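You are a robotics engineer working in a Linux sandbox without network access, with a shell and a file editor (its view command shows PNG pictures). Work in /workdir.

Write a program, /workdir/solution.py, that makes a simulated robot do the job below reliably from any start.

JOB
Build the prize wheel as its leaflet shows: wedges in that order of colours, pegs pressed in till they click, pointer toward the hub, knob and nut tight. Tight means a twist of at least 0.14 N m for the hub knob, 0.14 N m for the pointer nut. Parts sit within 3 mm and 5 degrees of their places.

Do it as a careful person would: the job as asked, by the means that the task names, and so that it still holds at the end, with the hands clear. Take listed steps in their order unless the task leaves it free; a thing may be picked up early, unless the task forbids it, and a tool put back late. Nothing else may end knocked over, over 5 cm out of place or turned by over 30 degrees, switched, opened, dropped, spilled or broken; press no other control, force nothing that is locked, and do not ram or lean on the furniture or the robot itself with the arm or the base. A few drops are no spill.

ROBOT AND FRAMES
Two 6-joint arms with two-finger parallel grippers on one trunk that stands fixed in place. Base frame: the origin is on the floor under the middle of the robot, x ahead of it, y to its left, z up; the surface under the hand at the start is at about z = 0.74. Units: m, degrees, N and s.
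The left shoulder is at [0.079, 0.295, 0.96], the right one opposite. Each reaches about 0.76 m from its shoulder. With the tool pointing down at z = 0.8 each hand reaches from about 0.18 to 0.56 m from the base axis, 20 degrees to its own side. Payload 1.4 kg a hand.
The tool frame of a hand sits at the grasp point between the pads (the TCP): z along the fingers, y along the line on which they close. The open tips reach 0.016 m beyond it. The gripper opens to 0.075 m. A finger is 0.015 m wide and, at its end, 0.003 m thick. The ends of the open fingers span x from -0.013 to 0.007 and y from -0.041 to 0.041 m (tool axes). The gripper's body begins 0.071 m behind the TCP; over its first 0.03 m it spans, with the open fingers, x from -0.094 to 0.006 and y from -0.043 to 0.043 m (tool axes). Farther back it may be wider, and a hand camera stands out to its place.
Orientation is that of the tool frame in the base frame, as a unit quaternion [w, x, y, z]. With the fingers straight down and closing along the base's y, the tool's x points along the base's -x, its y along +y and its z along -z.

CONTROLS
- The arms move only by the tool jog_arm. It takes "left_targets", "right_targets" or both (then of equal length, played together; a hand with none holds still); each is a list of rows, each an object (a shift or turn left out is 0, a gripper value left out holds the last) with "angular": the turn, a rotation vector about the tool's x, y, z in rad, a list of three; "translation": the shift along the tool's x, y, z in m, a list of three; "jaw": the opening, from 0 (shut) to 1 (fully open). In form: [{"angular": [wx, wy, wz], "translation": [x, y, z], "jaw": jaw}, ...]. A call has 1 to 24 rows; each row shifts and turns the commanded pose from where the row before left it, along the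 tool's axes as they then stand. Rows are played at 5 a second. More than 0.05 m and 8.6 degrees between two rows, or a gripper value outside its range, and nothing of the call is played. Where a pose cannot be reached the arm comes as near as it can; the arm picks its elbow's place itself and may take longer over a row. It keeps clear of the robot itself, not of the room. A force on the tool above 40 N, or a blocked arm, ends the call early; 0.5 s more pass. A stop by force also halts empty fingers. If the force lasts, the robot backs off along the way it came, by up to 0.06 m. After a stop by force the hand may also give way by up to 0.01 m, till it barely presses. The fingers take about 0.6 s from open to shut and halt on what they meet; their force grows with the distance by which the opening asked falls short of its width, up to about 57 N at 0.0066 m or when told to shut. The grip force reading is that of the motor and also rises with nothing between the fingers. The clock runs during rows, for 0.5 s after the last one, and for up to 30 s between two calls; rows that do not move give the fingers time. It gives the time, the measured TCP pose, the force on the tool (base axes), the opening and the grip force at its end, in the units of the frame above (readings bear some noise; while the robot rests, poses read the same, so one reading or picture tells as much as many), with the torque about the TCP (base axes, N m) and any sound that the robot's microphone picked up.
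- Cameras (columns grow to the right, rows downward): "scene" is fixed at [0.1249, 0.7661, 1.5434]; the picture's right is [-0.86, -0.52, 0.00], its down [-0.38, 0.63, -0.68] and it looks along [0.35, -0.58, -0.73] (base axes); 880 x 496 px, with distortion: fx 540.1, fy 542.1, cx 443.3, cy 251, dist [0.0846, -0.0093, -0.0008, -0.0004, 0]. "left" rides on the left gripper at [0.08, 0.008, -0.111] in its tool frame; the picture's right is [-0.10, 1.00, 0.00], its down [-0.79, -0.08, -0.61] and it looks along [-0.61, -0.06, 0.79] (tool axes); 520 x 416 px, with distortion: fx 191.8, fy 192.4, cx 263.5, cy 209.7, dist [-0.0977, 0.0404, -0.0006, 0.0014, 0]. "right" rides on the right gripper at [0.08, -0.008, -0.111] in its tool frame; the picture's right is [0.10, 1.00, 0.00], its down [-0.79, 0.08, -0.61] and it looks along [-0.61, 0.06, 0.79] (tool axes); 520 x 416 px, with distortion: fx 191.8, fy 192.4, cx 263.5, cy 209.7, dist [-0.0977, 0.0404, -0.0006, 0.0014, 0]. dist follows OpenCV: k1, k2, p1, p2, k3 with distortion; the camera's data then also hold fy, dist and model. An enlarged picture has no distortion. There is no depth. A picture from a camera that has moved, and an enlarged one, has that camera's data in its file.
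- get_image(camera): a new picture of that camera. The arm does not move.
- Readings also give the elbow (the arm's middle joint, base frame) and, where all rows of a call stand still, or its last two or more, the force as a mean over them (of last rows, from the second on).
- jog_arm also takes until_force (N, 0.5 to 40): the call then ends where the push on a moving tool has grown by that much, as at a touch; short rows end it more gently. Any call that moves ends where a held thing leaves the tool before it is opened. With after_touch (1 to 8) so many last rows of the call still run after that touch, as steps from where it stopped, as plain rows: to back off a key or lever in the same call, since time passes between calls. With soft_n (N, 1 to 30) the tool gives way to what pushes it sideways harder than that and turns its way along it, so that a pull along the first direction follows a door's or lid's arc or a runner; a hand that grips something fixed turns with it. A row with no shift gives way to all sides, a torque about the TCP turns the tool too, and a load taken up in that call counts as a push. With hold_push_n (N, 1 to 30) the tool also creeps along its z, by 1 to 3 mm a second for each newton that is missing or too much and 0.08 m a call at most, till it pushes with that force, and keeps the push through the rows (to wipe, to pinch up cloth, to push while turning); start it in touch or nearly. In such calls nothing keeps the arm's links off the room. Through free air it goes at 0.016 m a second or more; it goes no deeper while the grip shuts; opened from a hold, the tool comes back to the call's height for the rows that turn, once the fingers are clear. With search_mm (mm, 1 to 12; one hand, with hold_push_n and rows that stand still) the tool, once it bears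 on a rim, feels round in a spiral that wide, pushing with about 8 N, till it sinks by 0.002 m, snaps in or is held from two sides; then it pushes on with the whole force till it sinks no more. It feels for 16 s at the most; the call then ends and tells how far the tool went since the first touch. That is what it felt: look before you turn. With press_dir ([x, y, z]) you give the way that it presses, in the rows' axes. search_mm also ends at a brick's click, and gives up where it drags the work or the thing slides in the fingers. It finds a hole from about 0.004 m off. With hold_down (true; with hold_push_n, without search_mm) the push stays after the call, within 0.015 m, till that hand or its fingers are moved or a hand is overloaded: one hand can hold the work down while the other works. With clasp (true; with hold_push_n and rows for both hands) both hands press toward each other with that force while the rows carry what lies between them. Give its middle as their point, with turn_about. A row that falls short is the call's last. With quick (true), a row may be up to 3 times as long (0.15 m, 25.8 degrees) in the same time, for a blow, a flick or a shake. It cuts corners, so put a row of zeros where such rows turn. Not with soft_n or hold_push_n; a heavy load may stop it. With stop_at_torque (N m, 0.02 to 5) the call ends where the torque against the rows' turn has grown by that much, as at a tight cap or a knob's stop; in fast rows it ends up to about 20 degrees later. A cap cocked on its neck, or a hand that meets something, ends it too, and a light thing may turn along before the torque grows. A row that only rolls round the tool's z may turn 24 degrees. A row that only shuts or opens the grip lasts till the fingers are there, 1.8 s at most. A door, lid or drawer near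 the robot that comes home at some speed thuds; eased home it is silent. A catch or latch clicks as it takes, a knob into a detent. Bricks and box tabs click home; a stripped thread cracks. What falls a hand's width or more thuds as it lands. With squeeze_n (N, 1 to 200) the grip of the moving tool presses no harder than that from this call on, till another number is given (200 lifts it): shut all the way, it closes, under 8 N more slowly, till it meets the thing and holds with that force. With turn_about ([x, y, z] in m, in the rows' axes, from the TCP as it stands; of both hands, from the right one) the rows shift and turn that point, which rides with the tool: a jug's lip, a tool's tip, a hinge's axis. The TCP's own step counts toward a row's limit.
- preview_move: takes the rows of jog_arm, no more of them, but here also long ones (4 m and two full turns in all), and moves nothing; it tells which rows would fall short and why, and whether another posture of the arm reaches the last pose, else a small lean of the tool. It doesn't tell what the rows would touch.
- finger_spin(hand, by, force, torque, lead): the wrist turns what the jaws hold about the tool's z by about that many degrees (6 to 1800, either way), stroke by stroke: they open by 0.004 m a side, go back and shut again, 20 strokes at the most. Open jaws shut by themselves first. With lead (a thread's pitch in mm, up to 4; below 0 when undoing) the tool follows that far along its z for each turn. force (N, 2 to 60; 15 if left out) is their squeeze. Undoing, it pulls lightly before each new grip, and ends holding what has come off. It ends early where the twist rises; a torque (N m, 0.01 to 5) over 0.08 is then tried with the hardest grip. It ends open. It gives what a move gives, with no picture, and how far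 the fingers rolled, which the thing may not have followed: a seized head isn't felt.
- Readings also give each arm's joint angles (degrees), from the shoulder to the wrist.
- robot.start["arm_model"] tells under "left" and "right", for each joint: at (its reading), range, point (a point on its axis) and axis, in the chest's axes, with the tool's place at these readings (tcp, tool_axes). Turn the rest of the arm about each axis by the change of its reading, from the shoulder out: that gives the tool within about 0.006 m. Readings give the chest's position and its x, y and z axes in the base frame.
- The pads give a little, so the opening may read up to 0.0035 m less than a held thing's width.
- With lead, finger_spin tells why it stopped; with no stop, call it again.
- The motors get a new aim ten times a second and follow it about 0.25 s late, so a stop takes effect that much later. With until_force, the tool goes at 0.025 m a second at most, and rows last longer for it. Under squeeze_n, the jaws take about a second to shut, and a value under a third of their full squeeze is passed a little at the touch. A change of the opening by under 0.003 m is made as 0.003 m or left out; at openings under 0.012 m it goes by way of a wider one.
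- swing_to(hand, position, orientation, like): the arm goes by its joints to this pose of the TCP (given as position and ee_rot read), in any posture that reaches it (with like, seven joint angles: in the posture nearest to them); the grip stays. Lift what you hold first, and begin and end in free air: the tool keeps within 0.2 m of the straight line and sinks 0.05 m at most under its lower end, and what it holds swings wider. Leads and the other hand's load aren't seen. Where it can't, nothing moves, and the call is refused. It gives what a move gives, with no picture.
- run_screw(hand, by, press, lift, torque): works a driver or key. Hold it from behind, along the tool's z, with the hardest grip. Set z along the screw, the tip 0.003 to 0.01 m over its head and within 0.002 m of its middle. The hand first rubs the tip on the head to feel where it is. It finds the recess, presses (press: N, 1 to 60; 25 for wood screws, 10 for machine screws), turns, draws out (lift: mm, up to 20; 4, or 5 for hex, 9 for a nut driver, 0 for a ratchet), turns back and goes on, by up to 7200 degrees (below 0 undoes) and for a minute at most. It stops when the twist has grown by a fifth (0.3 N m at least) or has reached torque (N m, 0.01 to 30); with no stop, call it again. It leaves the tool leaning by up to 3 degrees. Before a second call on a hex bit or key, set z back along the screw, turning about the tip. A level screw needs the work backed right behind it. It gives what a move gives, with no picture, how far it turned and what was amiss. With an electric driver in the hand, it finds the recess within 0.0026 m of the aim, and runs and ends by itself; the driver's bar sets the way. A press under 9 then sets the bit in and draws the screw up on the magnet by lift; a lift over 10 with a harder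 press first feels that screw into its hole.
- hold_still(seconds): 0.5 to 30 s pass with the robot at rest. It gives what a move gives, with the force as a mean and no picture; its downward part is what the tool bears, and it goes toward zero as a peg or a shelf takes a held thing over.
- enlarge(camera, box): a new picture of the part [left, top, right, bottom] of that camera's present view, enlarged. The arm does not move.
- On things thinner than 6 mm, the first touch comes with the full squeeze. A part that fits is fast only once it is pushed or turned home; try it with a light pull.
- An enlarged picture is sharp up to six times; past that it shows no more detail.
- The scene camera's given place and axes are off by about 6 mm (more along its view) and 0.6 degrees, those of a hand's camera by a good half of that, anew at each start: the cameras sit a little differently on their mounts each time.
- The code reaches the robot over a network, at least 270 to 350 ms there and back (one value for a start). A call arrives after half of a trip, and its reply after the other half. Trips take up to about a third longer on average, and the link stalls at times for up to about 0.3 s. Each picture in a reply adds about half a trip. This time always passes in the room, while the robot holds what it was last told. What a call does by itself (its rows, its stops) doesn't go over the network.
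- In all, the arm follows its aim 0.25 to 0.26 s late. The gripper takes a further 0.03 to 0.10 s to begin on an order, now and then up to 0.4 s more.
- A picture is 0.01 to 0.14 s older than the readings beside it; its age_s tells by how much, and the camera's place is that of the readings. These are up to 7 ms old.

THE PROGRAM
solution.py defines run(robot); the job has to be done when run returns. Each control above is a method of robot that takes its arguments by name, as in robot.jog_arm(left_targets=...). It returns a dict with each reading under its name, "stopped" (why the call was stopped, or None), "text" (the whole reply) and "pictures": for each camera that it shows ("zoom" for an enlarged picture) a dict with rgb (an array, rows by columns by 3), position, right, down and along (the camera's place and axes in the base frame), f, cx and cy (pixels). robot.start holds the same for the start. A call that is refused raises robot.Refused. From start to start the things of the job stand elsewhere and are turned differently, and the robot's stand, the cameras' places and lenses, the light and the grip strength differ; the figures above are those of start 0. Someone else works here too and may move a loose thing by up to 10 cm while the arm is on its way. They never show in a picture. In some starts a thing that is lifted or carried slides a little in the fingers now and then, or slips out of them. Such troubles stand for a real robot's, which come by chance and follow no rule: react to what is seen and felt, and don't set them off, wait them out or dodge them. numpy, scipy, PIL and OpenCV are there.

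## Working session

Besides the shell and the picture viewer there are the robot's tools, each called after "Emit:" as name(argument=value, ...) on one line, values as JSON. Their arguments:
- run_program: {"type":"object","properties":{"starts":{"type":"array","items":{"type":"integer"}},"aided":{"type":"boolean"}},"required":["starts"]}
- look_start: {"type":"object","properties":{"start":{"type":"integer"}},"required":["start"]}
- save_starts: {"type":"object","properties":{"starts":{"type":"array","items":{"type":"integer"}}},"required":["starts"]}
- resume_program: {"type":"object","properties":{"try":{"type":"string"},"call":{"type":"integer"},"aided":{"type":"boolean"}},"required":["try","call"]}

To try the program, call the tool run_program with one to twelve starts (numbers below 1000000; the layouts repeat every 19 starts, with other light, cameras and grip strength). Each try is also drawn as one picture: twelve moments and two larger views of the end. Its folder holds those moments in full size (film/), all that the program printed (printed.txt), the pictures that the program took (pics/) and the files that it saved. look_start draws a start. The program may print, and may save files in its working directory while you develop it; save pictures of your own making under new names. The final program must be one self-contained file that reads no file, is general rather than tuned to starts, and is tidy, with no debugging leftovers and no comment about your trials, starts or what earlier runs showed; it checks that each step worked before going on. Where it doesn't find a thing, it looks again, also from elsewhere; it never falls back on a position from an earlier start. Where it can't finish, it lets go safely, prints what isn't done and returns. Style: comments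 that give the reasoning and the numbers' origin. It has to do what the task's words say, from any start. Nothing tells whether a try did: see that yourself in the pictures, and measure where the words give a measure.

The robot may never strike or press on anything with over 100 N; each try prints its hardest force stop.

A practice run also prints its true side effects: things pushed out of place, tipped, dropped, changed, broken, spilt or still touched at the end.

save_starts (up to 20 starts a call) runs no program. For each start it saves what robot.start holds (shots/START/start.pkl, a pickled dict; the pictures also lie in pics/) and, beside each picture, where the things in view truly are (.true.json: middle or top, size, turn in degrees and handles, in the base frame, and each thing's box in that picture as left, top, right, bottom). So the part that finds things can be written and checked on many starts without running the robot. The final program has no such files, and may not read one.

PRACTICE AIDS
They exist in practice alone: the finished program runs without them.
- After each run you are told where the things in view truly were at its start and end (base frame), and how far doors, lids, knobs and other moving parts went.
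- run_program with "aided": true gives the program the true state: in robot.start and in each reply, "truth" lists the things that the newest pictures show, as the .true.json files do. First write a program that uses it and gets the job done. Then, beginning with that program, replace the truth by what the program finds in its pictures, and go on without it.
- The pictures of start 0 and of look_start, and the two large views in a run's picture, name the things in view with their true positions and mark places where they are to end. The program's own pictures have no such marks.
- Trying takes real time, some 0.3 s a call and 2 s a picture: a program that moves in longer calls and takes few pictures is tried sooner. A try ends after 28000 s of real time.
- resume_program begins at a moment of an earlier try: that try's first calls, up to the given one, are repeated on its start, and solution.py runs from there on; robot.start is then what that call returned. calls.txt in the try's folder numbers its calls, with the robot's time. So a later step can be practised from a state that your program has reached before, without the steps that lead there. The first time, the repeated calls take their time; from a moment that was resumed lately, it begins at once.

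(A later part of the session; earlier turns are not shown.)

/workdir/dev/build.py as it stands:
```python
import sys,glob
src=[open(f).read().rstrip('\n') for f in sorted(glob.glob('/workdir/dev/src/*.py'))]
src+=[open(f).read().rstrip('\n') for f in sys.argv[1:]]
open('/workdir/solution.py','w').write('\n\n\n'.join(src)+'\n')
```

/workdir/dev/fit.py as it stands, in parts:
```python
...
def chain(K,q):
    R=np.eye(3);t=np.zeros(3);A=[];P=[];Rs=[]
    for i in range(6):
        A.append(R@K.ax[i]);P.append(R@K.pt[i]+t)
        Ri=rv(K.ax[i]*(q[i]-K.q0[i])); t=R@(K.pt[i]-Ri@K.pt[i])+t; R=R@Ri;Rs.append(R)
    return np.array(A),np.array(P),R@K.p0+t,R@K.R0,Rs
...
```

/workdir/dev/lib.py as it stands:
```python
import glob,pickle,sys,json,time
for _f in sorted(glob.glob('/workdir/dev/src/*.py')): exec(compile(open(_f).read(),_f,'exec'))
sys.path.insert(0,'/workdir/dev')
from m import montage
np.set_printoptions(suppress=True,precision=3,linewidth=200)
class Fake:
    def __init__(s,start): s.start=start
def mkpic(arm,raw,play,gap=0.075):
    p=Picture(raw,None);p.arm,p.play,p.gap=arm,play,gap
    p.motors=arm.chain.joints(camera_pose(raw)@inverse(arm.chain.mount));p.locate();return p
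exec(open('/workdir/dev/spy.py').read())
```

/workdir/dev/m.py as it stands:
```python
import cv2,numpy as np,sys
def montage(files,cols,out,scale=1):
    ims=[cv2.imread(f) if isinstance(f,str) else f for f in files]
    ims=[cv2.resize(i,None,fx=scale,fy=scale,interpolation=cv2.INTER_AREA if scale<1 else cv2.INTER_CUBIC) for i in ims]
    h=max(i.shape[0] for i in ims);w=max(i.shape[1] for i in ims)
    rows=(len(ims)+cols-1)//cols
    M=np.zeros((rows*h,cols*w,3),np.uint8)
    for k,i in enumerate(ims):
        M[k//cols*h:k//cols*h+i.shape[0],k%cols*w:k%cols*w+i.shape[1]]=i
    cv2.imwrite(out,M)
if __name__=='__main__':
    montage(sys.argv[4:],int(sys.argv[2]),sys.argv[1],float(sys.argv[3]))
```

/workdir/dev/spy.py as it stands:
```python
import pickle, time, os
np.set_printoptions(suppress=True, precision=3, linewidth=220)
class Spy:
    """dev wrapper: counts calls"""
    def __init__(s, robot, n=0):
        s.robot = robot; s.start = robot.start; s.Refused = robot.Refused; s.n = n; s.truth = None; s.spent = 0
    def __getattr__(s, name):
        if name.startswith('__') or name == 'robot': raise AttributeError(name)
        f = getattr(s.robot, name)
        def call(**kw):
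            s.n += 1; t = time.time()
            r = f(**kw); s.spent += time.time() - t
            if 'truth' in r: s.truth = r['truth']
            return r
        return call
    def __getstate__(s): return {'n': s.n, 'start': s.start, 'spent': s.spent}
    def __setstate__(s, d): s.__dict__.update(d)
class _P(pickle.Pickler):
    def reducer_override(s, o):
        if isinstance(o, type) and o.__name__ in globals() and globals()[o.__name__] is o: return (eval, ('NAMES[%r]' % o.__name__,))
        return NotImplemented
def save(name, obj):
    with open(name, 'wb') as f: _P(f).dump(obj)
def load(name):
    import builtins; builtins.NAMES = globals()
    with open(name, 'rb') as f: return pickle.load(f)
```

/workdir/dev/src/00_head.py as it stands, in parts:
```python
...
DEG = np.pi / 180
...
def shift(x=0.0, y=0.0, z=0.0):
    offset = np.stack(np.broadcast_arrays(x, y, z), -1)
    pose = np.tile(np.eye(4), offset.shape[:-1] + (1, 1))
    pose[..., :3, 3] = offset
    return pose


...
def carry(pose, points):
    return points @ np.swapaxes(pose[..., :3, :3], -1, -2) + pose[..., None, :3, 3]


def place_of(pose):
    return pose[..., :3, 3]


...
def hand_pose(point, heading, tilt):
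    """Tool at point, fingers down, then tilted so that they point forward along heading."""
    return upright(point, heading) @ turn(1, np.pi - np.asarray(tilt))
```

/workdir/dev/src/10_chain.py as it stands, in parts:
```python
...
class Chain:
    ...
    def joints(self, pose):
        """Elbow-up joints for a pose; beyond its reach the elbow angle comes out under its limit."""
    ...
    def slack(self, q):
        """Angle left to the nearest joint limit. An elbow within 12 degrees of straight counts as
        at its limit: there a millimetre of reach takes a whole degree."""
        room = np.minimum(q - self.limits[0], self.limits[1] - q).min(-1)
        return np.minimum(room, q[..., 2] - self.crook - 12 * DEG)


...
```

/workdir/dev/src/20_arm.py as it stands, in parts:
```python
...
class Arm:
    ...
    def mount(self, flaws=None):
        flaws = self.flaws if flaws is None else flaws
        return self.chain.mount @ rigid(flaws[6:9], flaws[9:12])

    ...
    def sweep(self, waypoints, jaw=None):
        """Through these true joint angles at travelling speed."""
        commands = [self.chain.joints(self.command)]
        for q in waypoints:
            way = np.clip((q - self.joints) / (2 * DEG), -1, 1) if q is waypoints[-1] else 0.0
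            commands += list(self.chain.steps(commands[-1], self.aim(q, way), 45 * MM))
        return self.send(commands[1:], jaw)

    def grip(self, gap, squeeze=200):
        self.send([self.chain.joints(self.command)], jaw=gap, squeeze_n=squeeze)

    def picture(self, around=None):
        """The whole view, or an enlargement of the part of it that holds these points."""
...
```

View /workdir/dev/a.png

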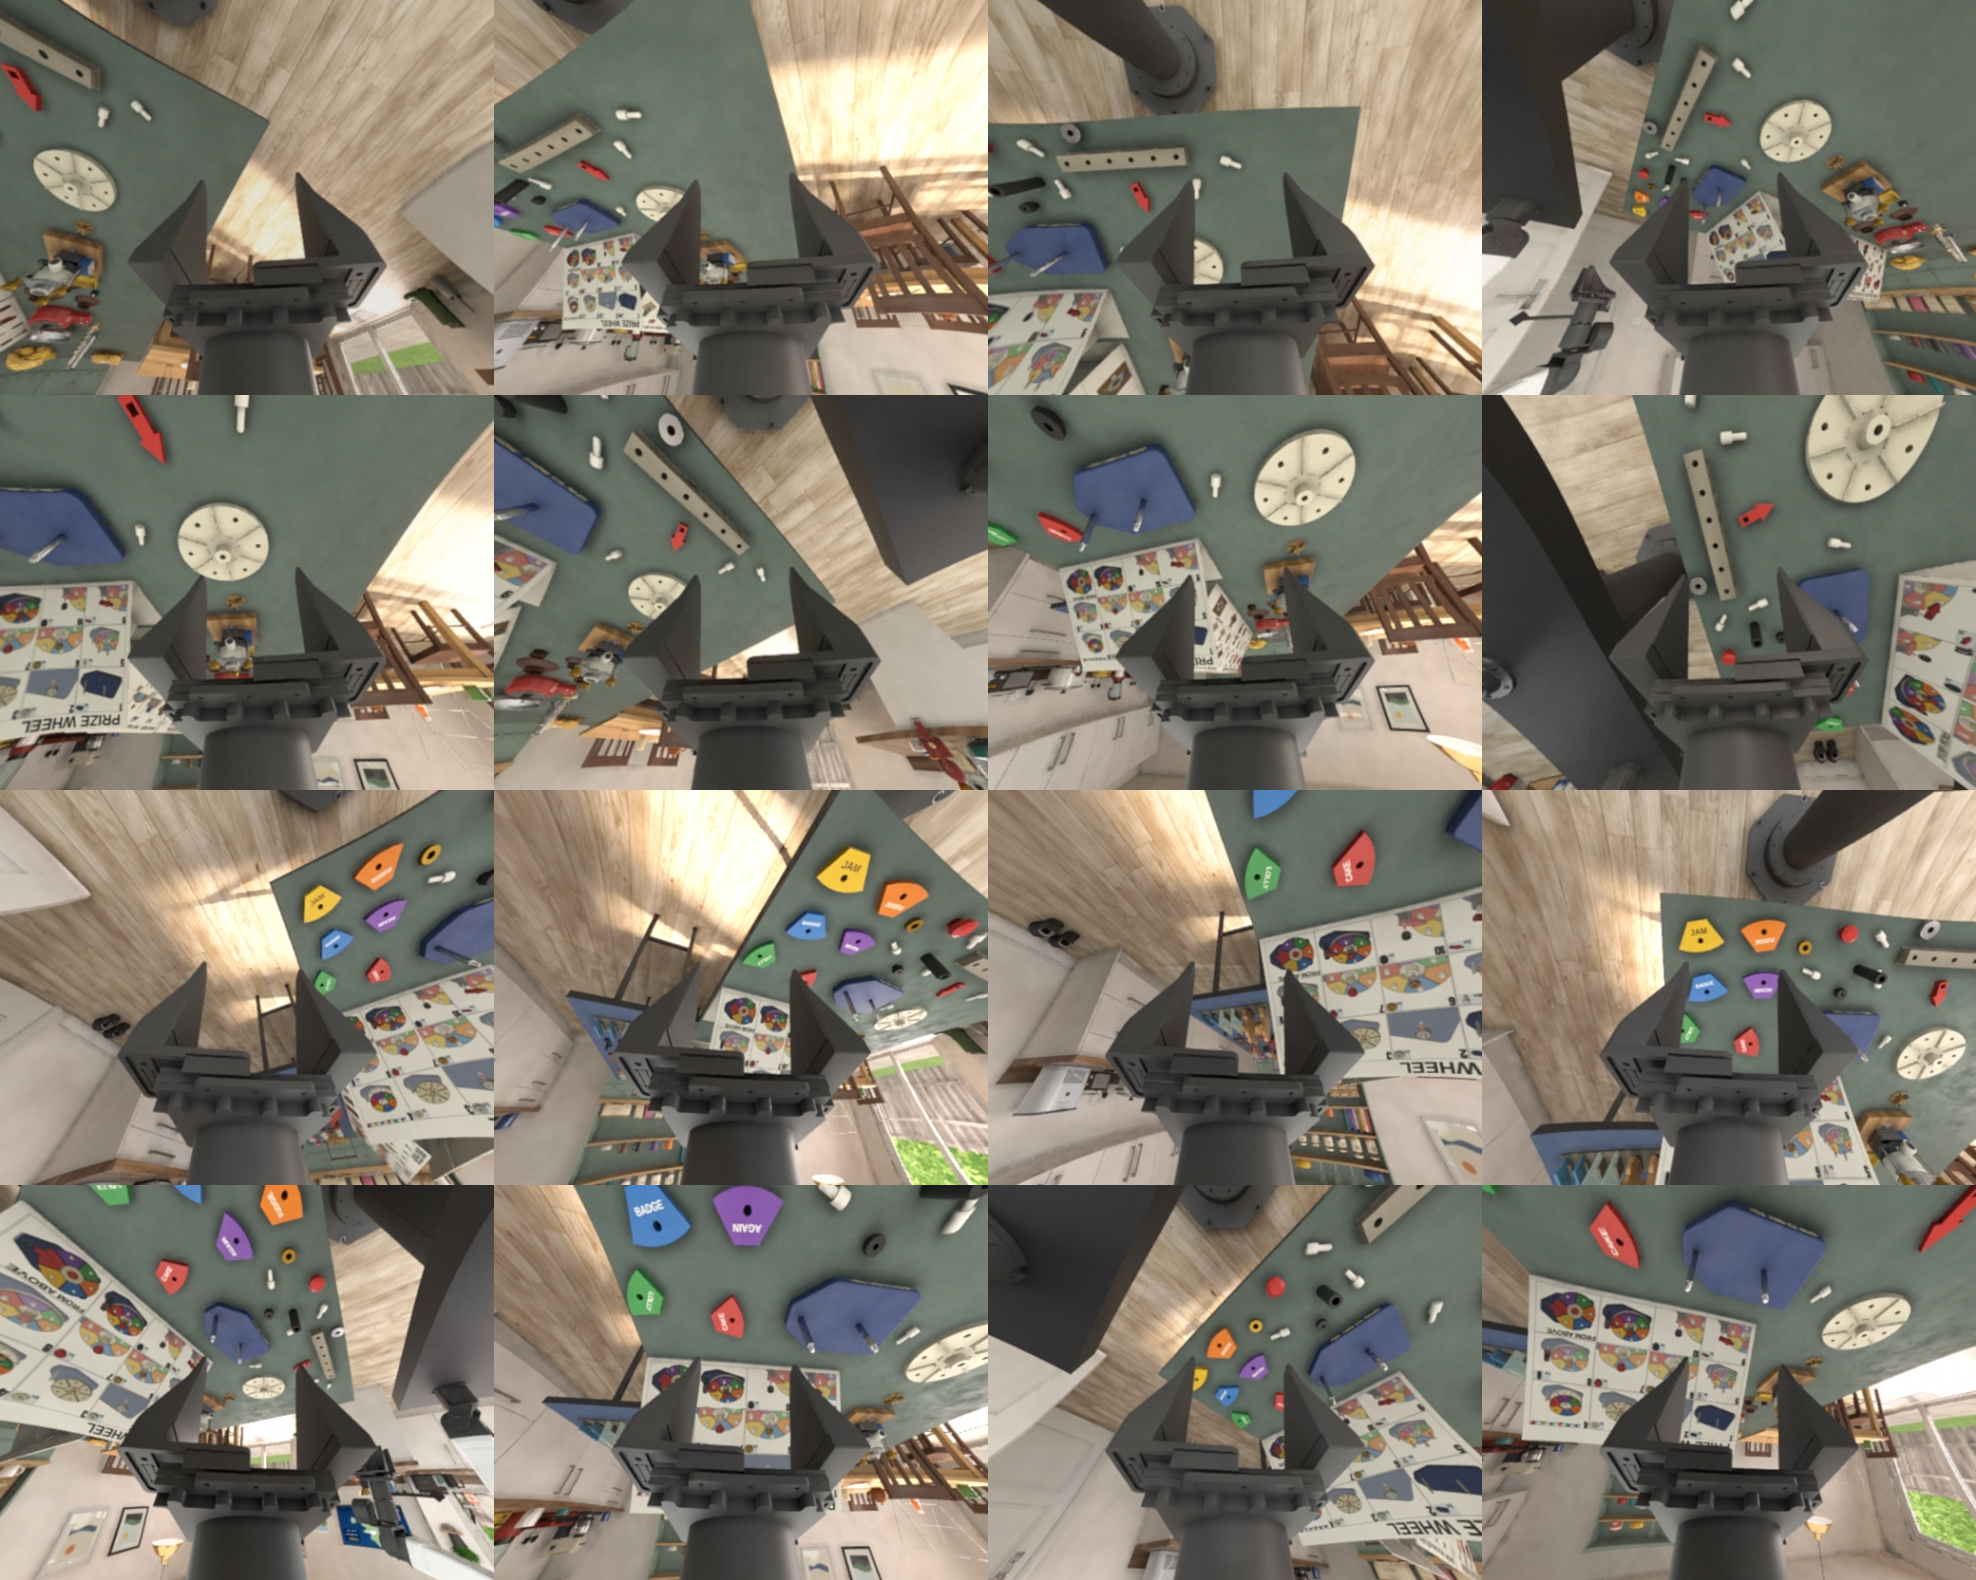

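```bash
cd /workdir; cat > dev/x2.py <<'E'
def park(a):
    s = 1 if a.side == 'left' else -1
    a.sweep([a.chain.joints(hand_pose([0.25, 0.42 * s, 0.99], 0.3 * s, 0))])
def view_pose(a, point, az, slant, dist, alpha=15):
    T = hand_pose([0, 0, 0], az * DEG, (slant - alpha) * DEG)
    d = T[:3, :3] @ [-np.sin(alpha * DEG), 0, np.cos(alpha * DEG)]
    T[:3, 3] = point - d * dist - T[:3, :3] @ place_of(a.mount())
    return T
def box(p, r, h=None):
    h = r if h is None else h
    return np.array(p) + np.array(list(itertools.product([-r, r], [-r, r], [-h, h])))
def run(robot):
    old, arms, P = load('/workdir/runs/011_start1/survey.pkl')
    robot = Spy(robot, old.n)
    for a in arms: a.robot = robot
    L, R = arms; out = {}
    def see(a, name, p, r, views, h=None, more=()):
        p = np.array(p); head = np.arctan2(*(p - a.chain.base)[1::-1]) / DEG
        for az, slant, dist in views:
            T = view_pose(a, p, head + az, slant, dist); q = a.chain.joints(T)
            print(name, az, slant, place_of(T), a.chain.slack(q) / DEG)
            if a.chain.slack(q) < 0: continue
            up = lambda T: shift(z=max(0, 0.9 - T[2, 3])) @ T
            a.sweep([a.chain.joints(up(a.pose)), a.chain.joints(up(T)), q])
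            out.setdefault(name, []).append(a.picture(box(p, r, h)))
            for n2, p2, r2 in more: out.setdefault(n2, []).append(a.picture(box(p2, r2)))
    V = [(0, 5, 0.22), (0, 72, 0.2), (50, 45, 0.21)]
    see(L, 'peg', (0.414, 0.249, 0.747), 0.018, V, 0.005)
    see(L, 'pointer', (0.429, 0.139, 0.745), 0.03, V, 0.005)
    see(L, 'bearing', (0.303, 0.042, 0.746), 0.018, [(0, 5, 0.22), (0, 60, 0.19), (-50, 45, .22)], 0.005)
    see(L, 'disc', (0.596, 0.203, 0.756), 0.07, [(0, 32, 0.24), (0, 76, 0.24), (40, 55, 0.24), (-40, 50, 0.24)], 0.01,
        [('hub', (0.596, 0.203, 0.756), 0.025), ('rim', (0.54, 0.203, 0.756), 0.02)])
    see(L, 'stand', (0.54, -0.081, 0.77), 0.08, [(0, 68, 0.3)], 0.03, [('axle', (0.54, -0.047, 0.825), 0.01), ('rod', (0.54, -0.152, 0.825), 0.01)])
    park(L)
    see(R, 'wedge', (0.429, -0.255, 0.746), 0.036, V, 0.005)
    see(R, 'collar', (0.355, -0.189, 0.745), 0.015, V[:2], 0.005)
    see(R, 'post', (0.388, -0.066, 0.77), 0.02, [(0, 5, 0.24), (0, 70, 0.22)], 0.025, [('knob', (0.325, -0.12, 0.752), 0.025), ('nut', (0.445, -0.105, 0.75), 0.025)])
    see(R, 'stand', (0.54, -0.081, 0.77), 0.08, [(0, 35, 0.27), (0, 70, 0.26), (-40, 60, .26)], 0.03, [('axle', (0.54, -0.047, 0.825), 0.01), ('rod', (0.54, -0.152, 0.825), 0.01)])
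    # the right hand as seen by the left camera
    park(R); p = np.array([0.33, -0.05, 0.95])
    for roll, gap in ((-40, 0.075), (50, 0.075), (50, 0.0), (140, 0.03)):
        R.sweep([R.chain.joints(hand_pose(p, roll * DEG, 0))], jaw=gap); R.grip(gap)
        L.sweep([L.chain.joints(view_pose(L, p + [0, 0, 0.03], -40, 90, 0.30, 10))])
        out.setdefault('hand', []).append((L.picture(box(p + [0, 0, 0.03], 0.035, 0.045)), R.pose, R.gap))
        out['hand'].append((L.picture(box(p + [0, 0, 0.1], 0.1)), R.pose, R.gap))
        out['hand'].append((R.picture(carry(R.pose, box([0, 0, -0.01], 0.035, 0.02))), R.pose, R.gap))
    R.grip(0.075); park(R); park(L)
    save('geo.pkl', (robot, arms, out))
E
python3 dev/build.py dev/spy.py dev/x2.py; tail -3 runs/011_start1/calls.txt | cut -c1-200
```

```text
49 74.1 s jog_arm
50 74.4 s get_image
51 76.6 s jog_arm
```

Emit:
resume_program(try="011_start1", call=51)

```text
start 1: the program ran to its end; ended at 153 s after 89 calls; force stops 0; side effects: none; picture: runs/012_start1/film.png
truly, at the start (base frame, m): wheel stand middle [0.54, -0.081, 0.79], turned -90.0 degrees; thrust bearing middle [0.303, 0.042, 0.746], turned 5.0 degrees; wheel disc middle [0.596, 0.203, 0.756], turned 154.0 degrees; prize wedge middle [0.563, -0.271, 0.746], turned 106.0 degrees; prize wedge middle [0.349, -0.373, 0.746], turned 12.0 degrees; prize wedge middle [0.439, -0.36, 0.746], turned 18.0 degrees; prize wedge middle [0.34, -0.266, 0.746], turned -167.0 degrees; prize wedge middle [0.536, -0.399, 0.746], turned -113.0 degrees; prize wedge middle [0.429, -0.255, 0.746], turned -175.0 degrees; hub collar middle [0.355, -0.189, 0.745], turned 147.0 degrees; pointer post middle [0.388, -0.066, 0.77], turned 37.0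 degrees; pointer middle [0.429, 0.139, 0.745], turned -164.0 degrees; wheel peg middle [0.327, -0.04, 0.747], turned 144.0 degrees; wheel peg middle [0.557, 0.063, 0.747], turned 164.0 degrees; wheel peg middle [0.414, 0.249, 0.747], turned 85.0 degrees; wheel peg middle [0.4, -0.167, 0.747], turned 159.0 degrees
truly, at the end (base frame, m): wheel stand middle [0.54, -0.081, 0.79], turned -90.0 degrees; thrust bearing middle [0.303, 0.042, 0.746], turned 5.0 degrees; wheel disc middle [0.596, 0.203, 0.756], turned 154.0 degrees; prize wedge middle [0.563, -0.271, 0.746], turned 106.0 degrees; prize wedge middle [0.349, -0.373, 0.746], turned 12.0 degrees; prize wedge middle [0.439, -0.36, 0.746], turned 18.0 degrees; prize wedge middle [0.34, -0.266, 0.746], turned -167.0 degrees; prize wedge middle [0.536, -0.399, 0.746], turned -113.0 degrees; prize wedge middle [0.429, -0.255, 0.746], turned -175.0 degrees; hub collar middle [0.355, -0.189, 0.745], turned 147.0 degrees; pointer post middle [0.388, -0.066, 0.77], turned 37.0 degrees; pointer middle [0.429, 0.139, 0.745], turned -164.0 degrees; wheel peg middle [0.327, -0.04, 0.747], turned 144.0 degrees; wheel peg middle [0.557, 0.063, 0.747], turned 164.0 degrees; wheel peg middle [0.414, 0.249, 0.747], turned 85.0 degrees; wheel peg middle [0.4, -0.167, 0.747], turned 159.0 degrees
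peg 0 5 [0.452 0.234 0.841] 11.932370934846205
peg 0 72 [0.361 0.247 0.814] 5.658607372295393
peg 50 45 [0.403 0.226 0.838] 54.35292795300504
pointer 0 5 [0.461 0.115 0.839] -12.0
pointer 0 72 [0.377 0.152 0.812] 15.812801917343663
pointer 50 45 [0.412 0.12  0.836] 58.53906188327259
bearing 0 5 [0.323 0.007 0.84 ] 12.904299206981454
bearing 0 60 [0.276 0.057 0.817] 21.224956495641415
bearing -50 45 [0.297 0.073 0.844] 49.28396658871858
disc 0 32 [0.576 0.197 0.875] 13.565921936399013
disc 0 76 [0.5   0.211 0.829] 36.87233418855082
disc 40 55 [0.546 0.163 0.858] 57.56459867279447
disc -40 50 [0.554 0.239 0.863] 53.9811237206326
stand 0 68 [ 0.424 -0.001  0.878] 53.11137836731015
wedge 0 5 [ 0.467 -0.239  0.84 ] 7.996899822169811
wedge 0 72 [ 0.376 -0.25   0.813] 9.012945354901472
wedge 50 45 [ 0.407 -0.268  0.837] 53.02210405773626
collar 0 5 [ 0.388 -0.164  0.839] 21.018449251960032
collar 0 72 [ 0.302 -0.197  0.812] -3.574158026399505
post 0 5 [ 0.413 -0.034  0.884] -15.034821883331174
post 0 70 [ 0.326 -0.096  0.846] 16.150111134932633
stand 0 35 [ 0.498 -0.088  0.912] 33.072317006270964
stand 0 70 [ 0.439 -0.115  0.86 ] 37.02200029306359
stand -40 60 [ 0.458 -0.046  0.877] 51.69624865432798
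```

```bash
cd /workdir; cat > dev/t.py <<'E'
exec(open('dev/lib.py').read())
r,arms,out=load('runs/012_start1/geo.pkl')
def sheet(ims,cols,f):
    ims=[cv2.resize(i,(520,417))[:,:,::-1] for i in ims]
    while len(ims)%cols: ims.append(ims[0]*0)
    cv2.imwrite(f,np.vstack([np.hstack(ims[i:i+cols]) for i in range(0,len(ims),cols)]))
print({k:len(v) for k,v in out.items()})
sheet([p.rgb for k in('peg','pointer','bearing','wedge','collar','post','knob','nut') for p in out[k]],4,'dev/a.png')
sheet([p.rgb for k in('disc','hub','rim') for p in out[k]]+[p.rgb for p in out['stand']],4,'dev/b.png')
sheet([p.rgb for k in('axle','rod') for p in out[k]]+[p[0].rgb for p in out['hand']],4,'dev/c.png')
E
python3 dev/t.py
```

```text
{'peg': 3, 'pointer': 2, 'bearing': 3, 'disc': 4, 'hub': 4, 'rim': 4, 'stand': 4, 'axle': 4, 'rod': 4, 'wedge': 3, 'collar': 1, 'post': 1, 'knob': 1, 'nut': 1, 'hand': 12}
```

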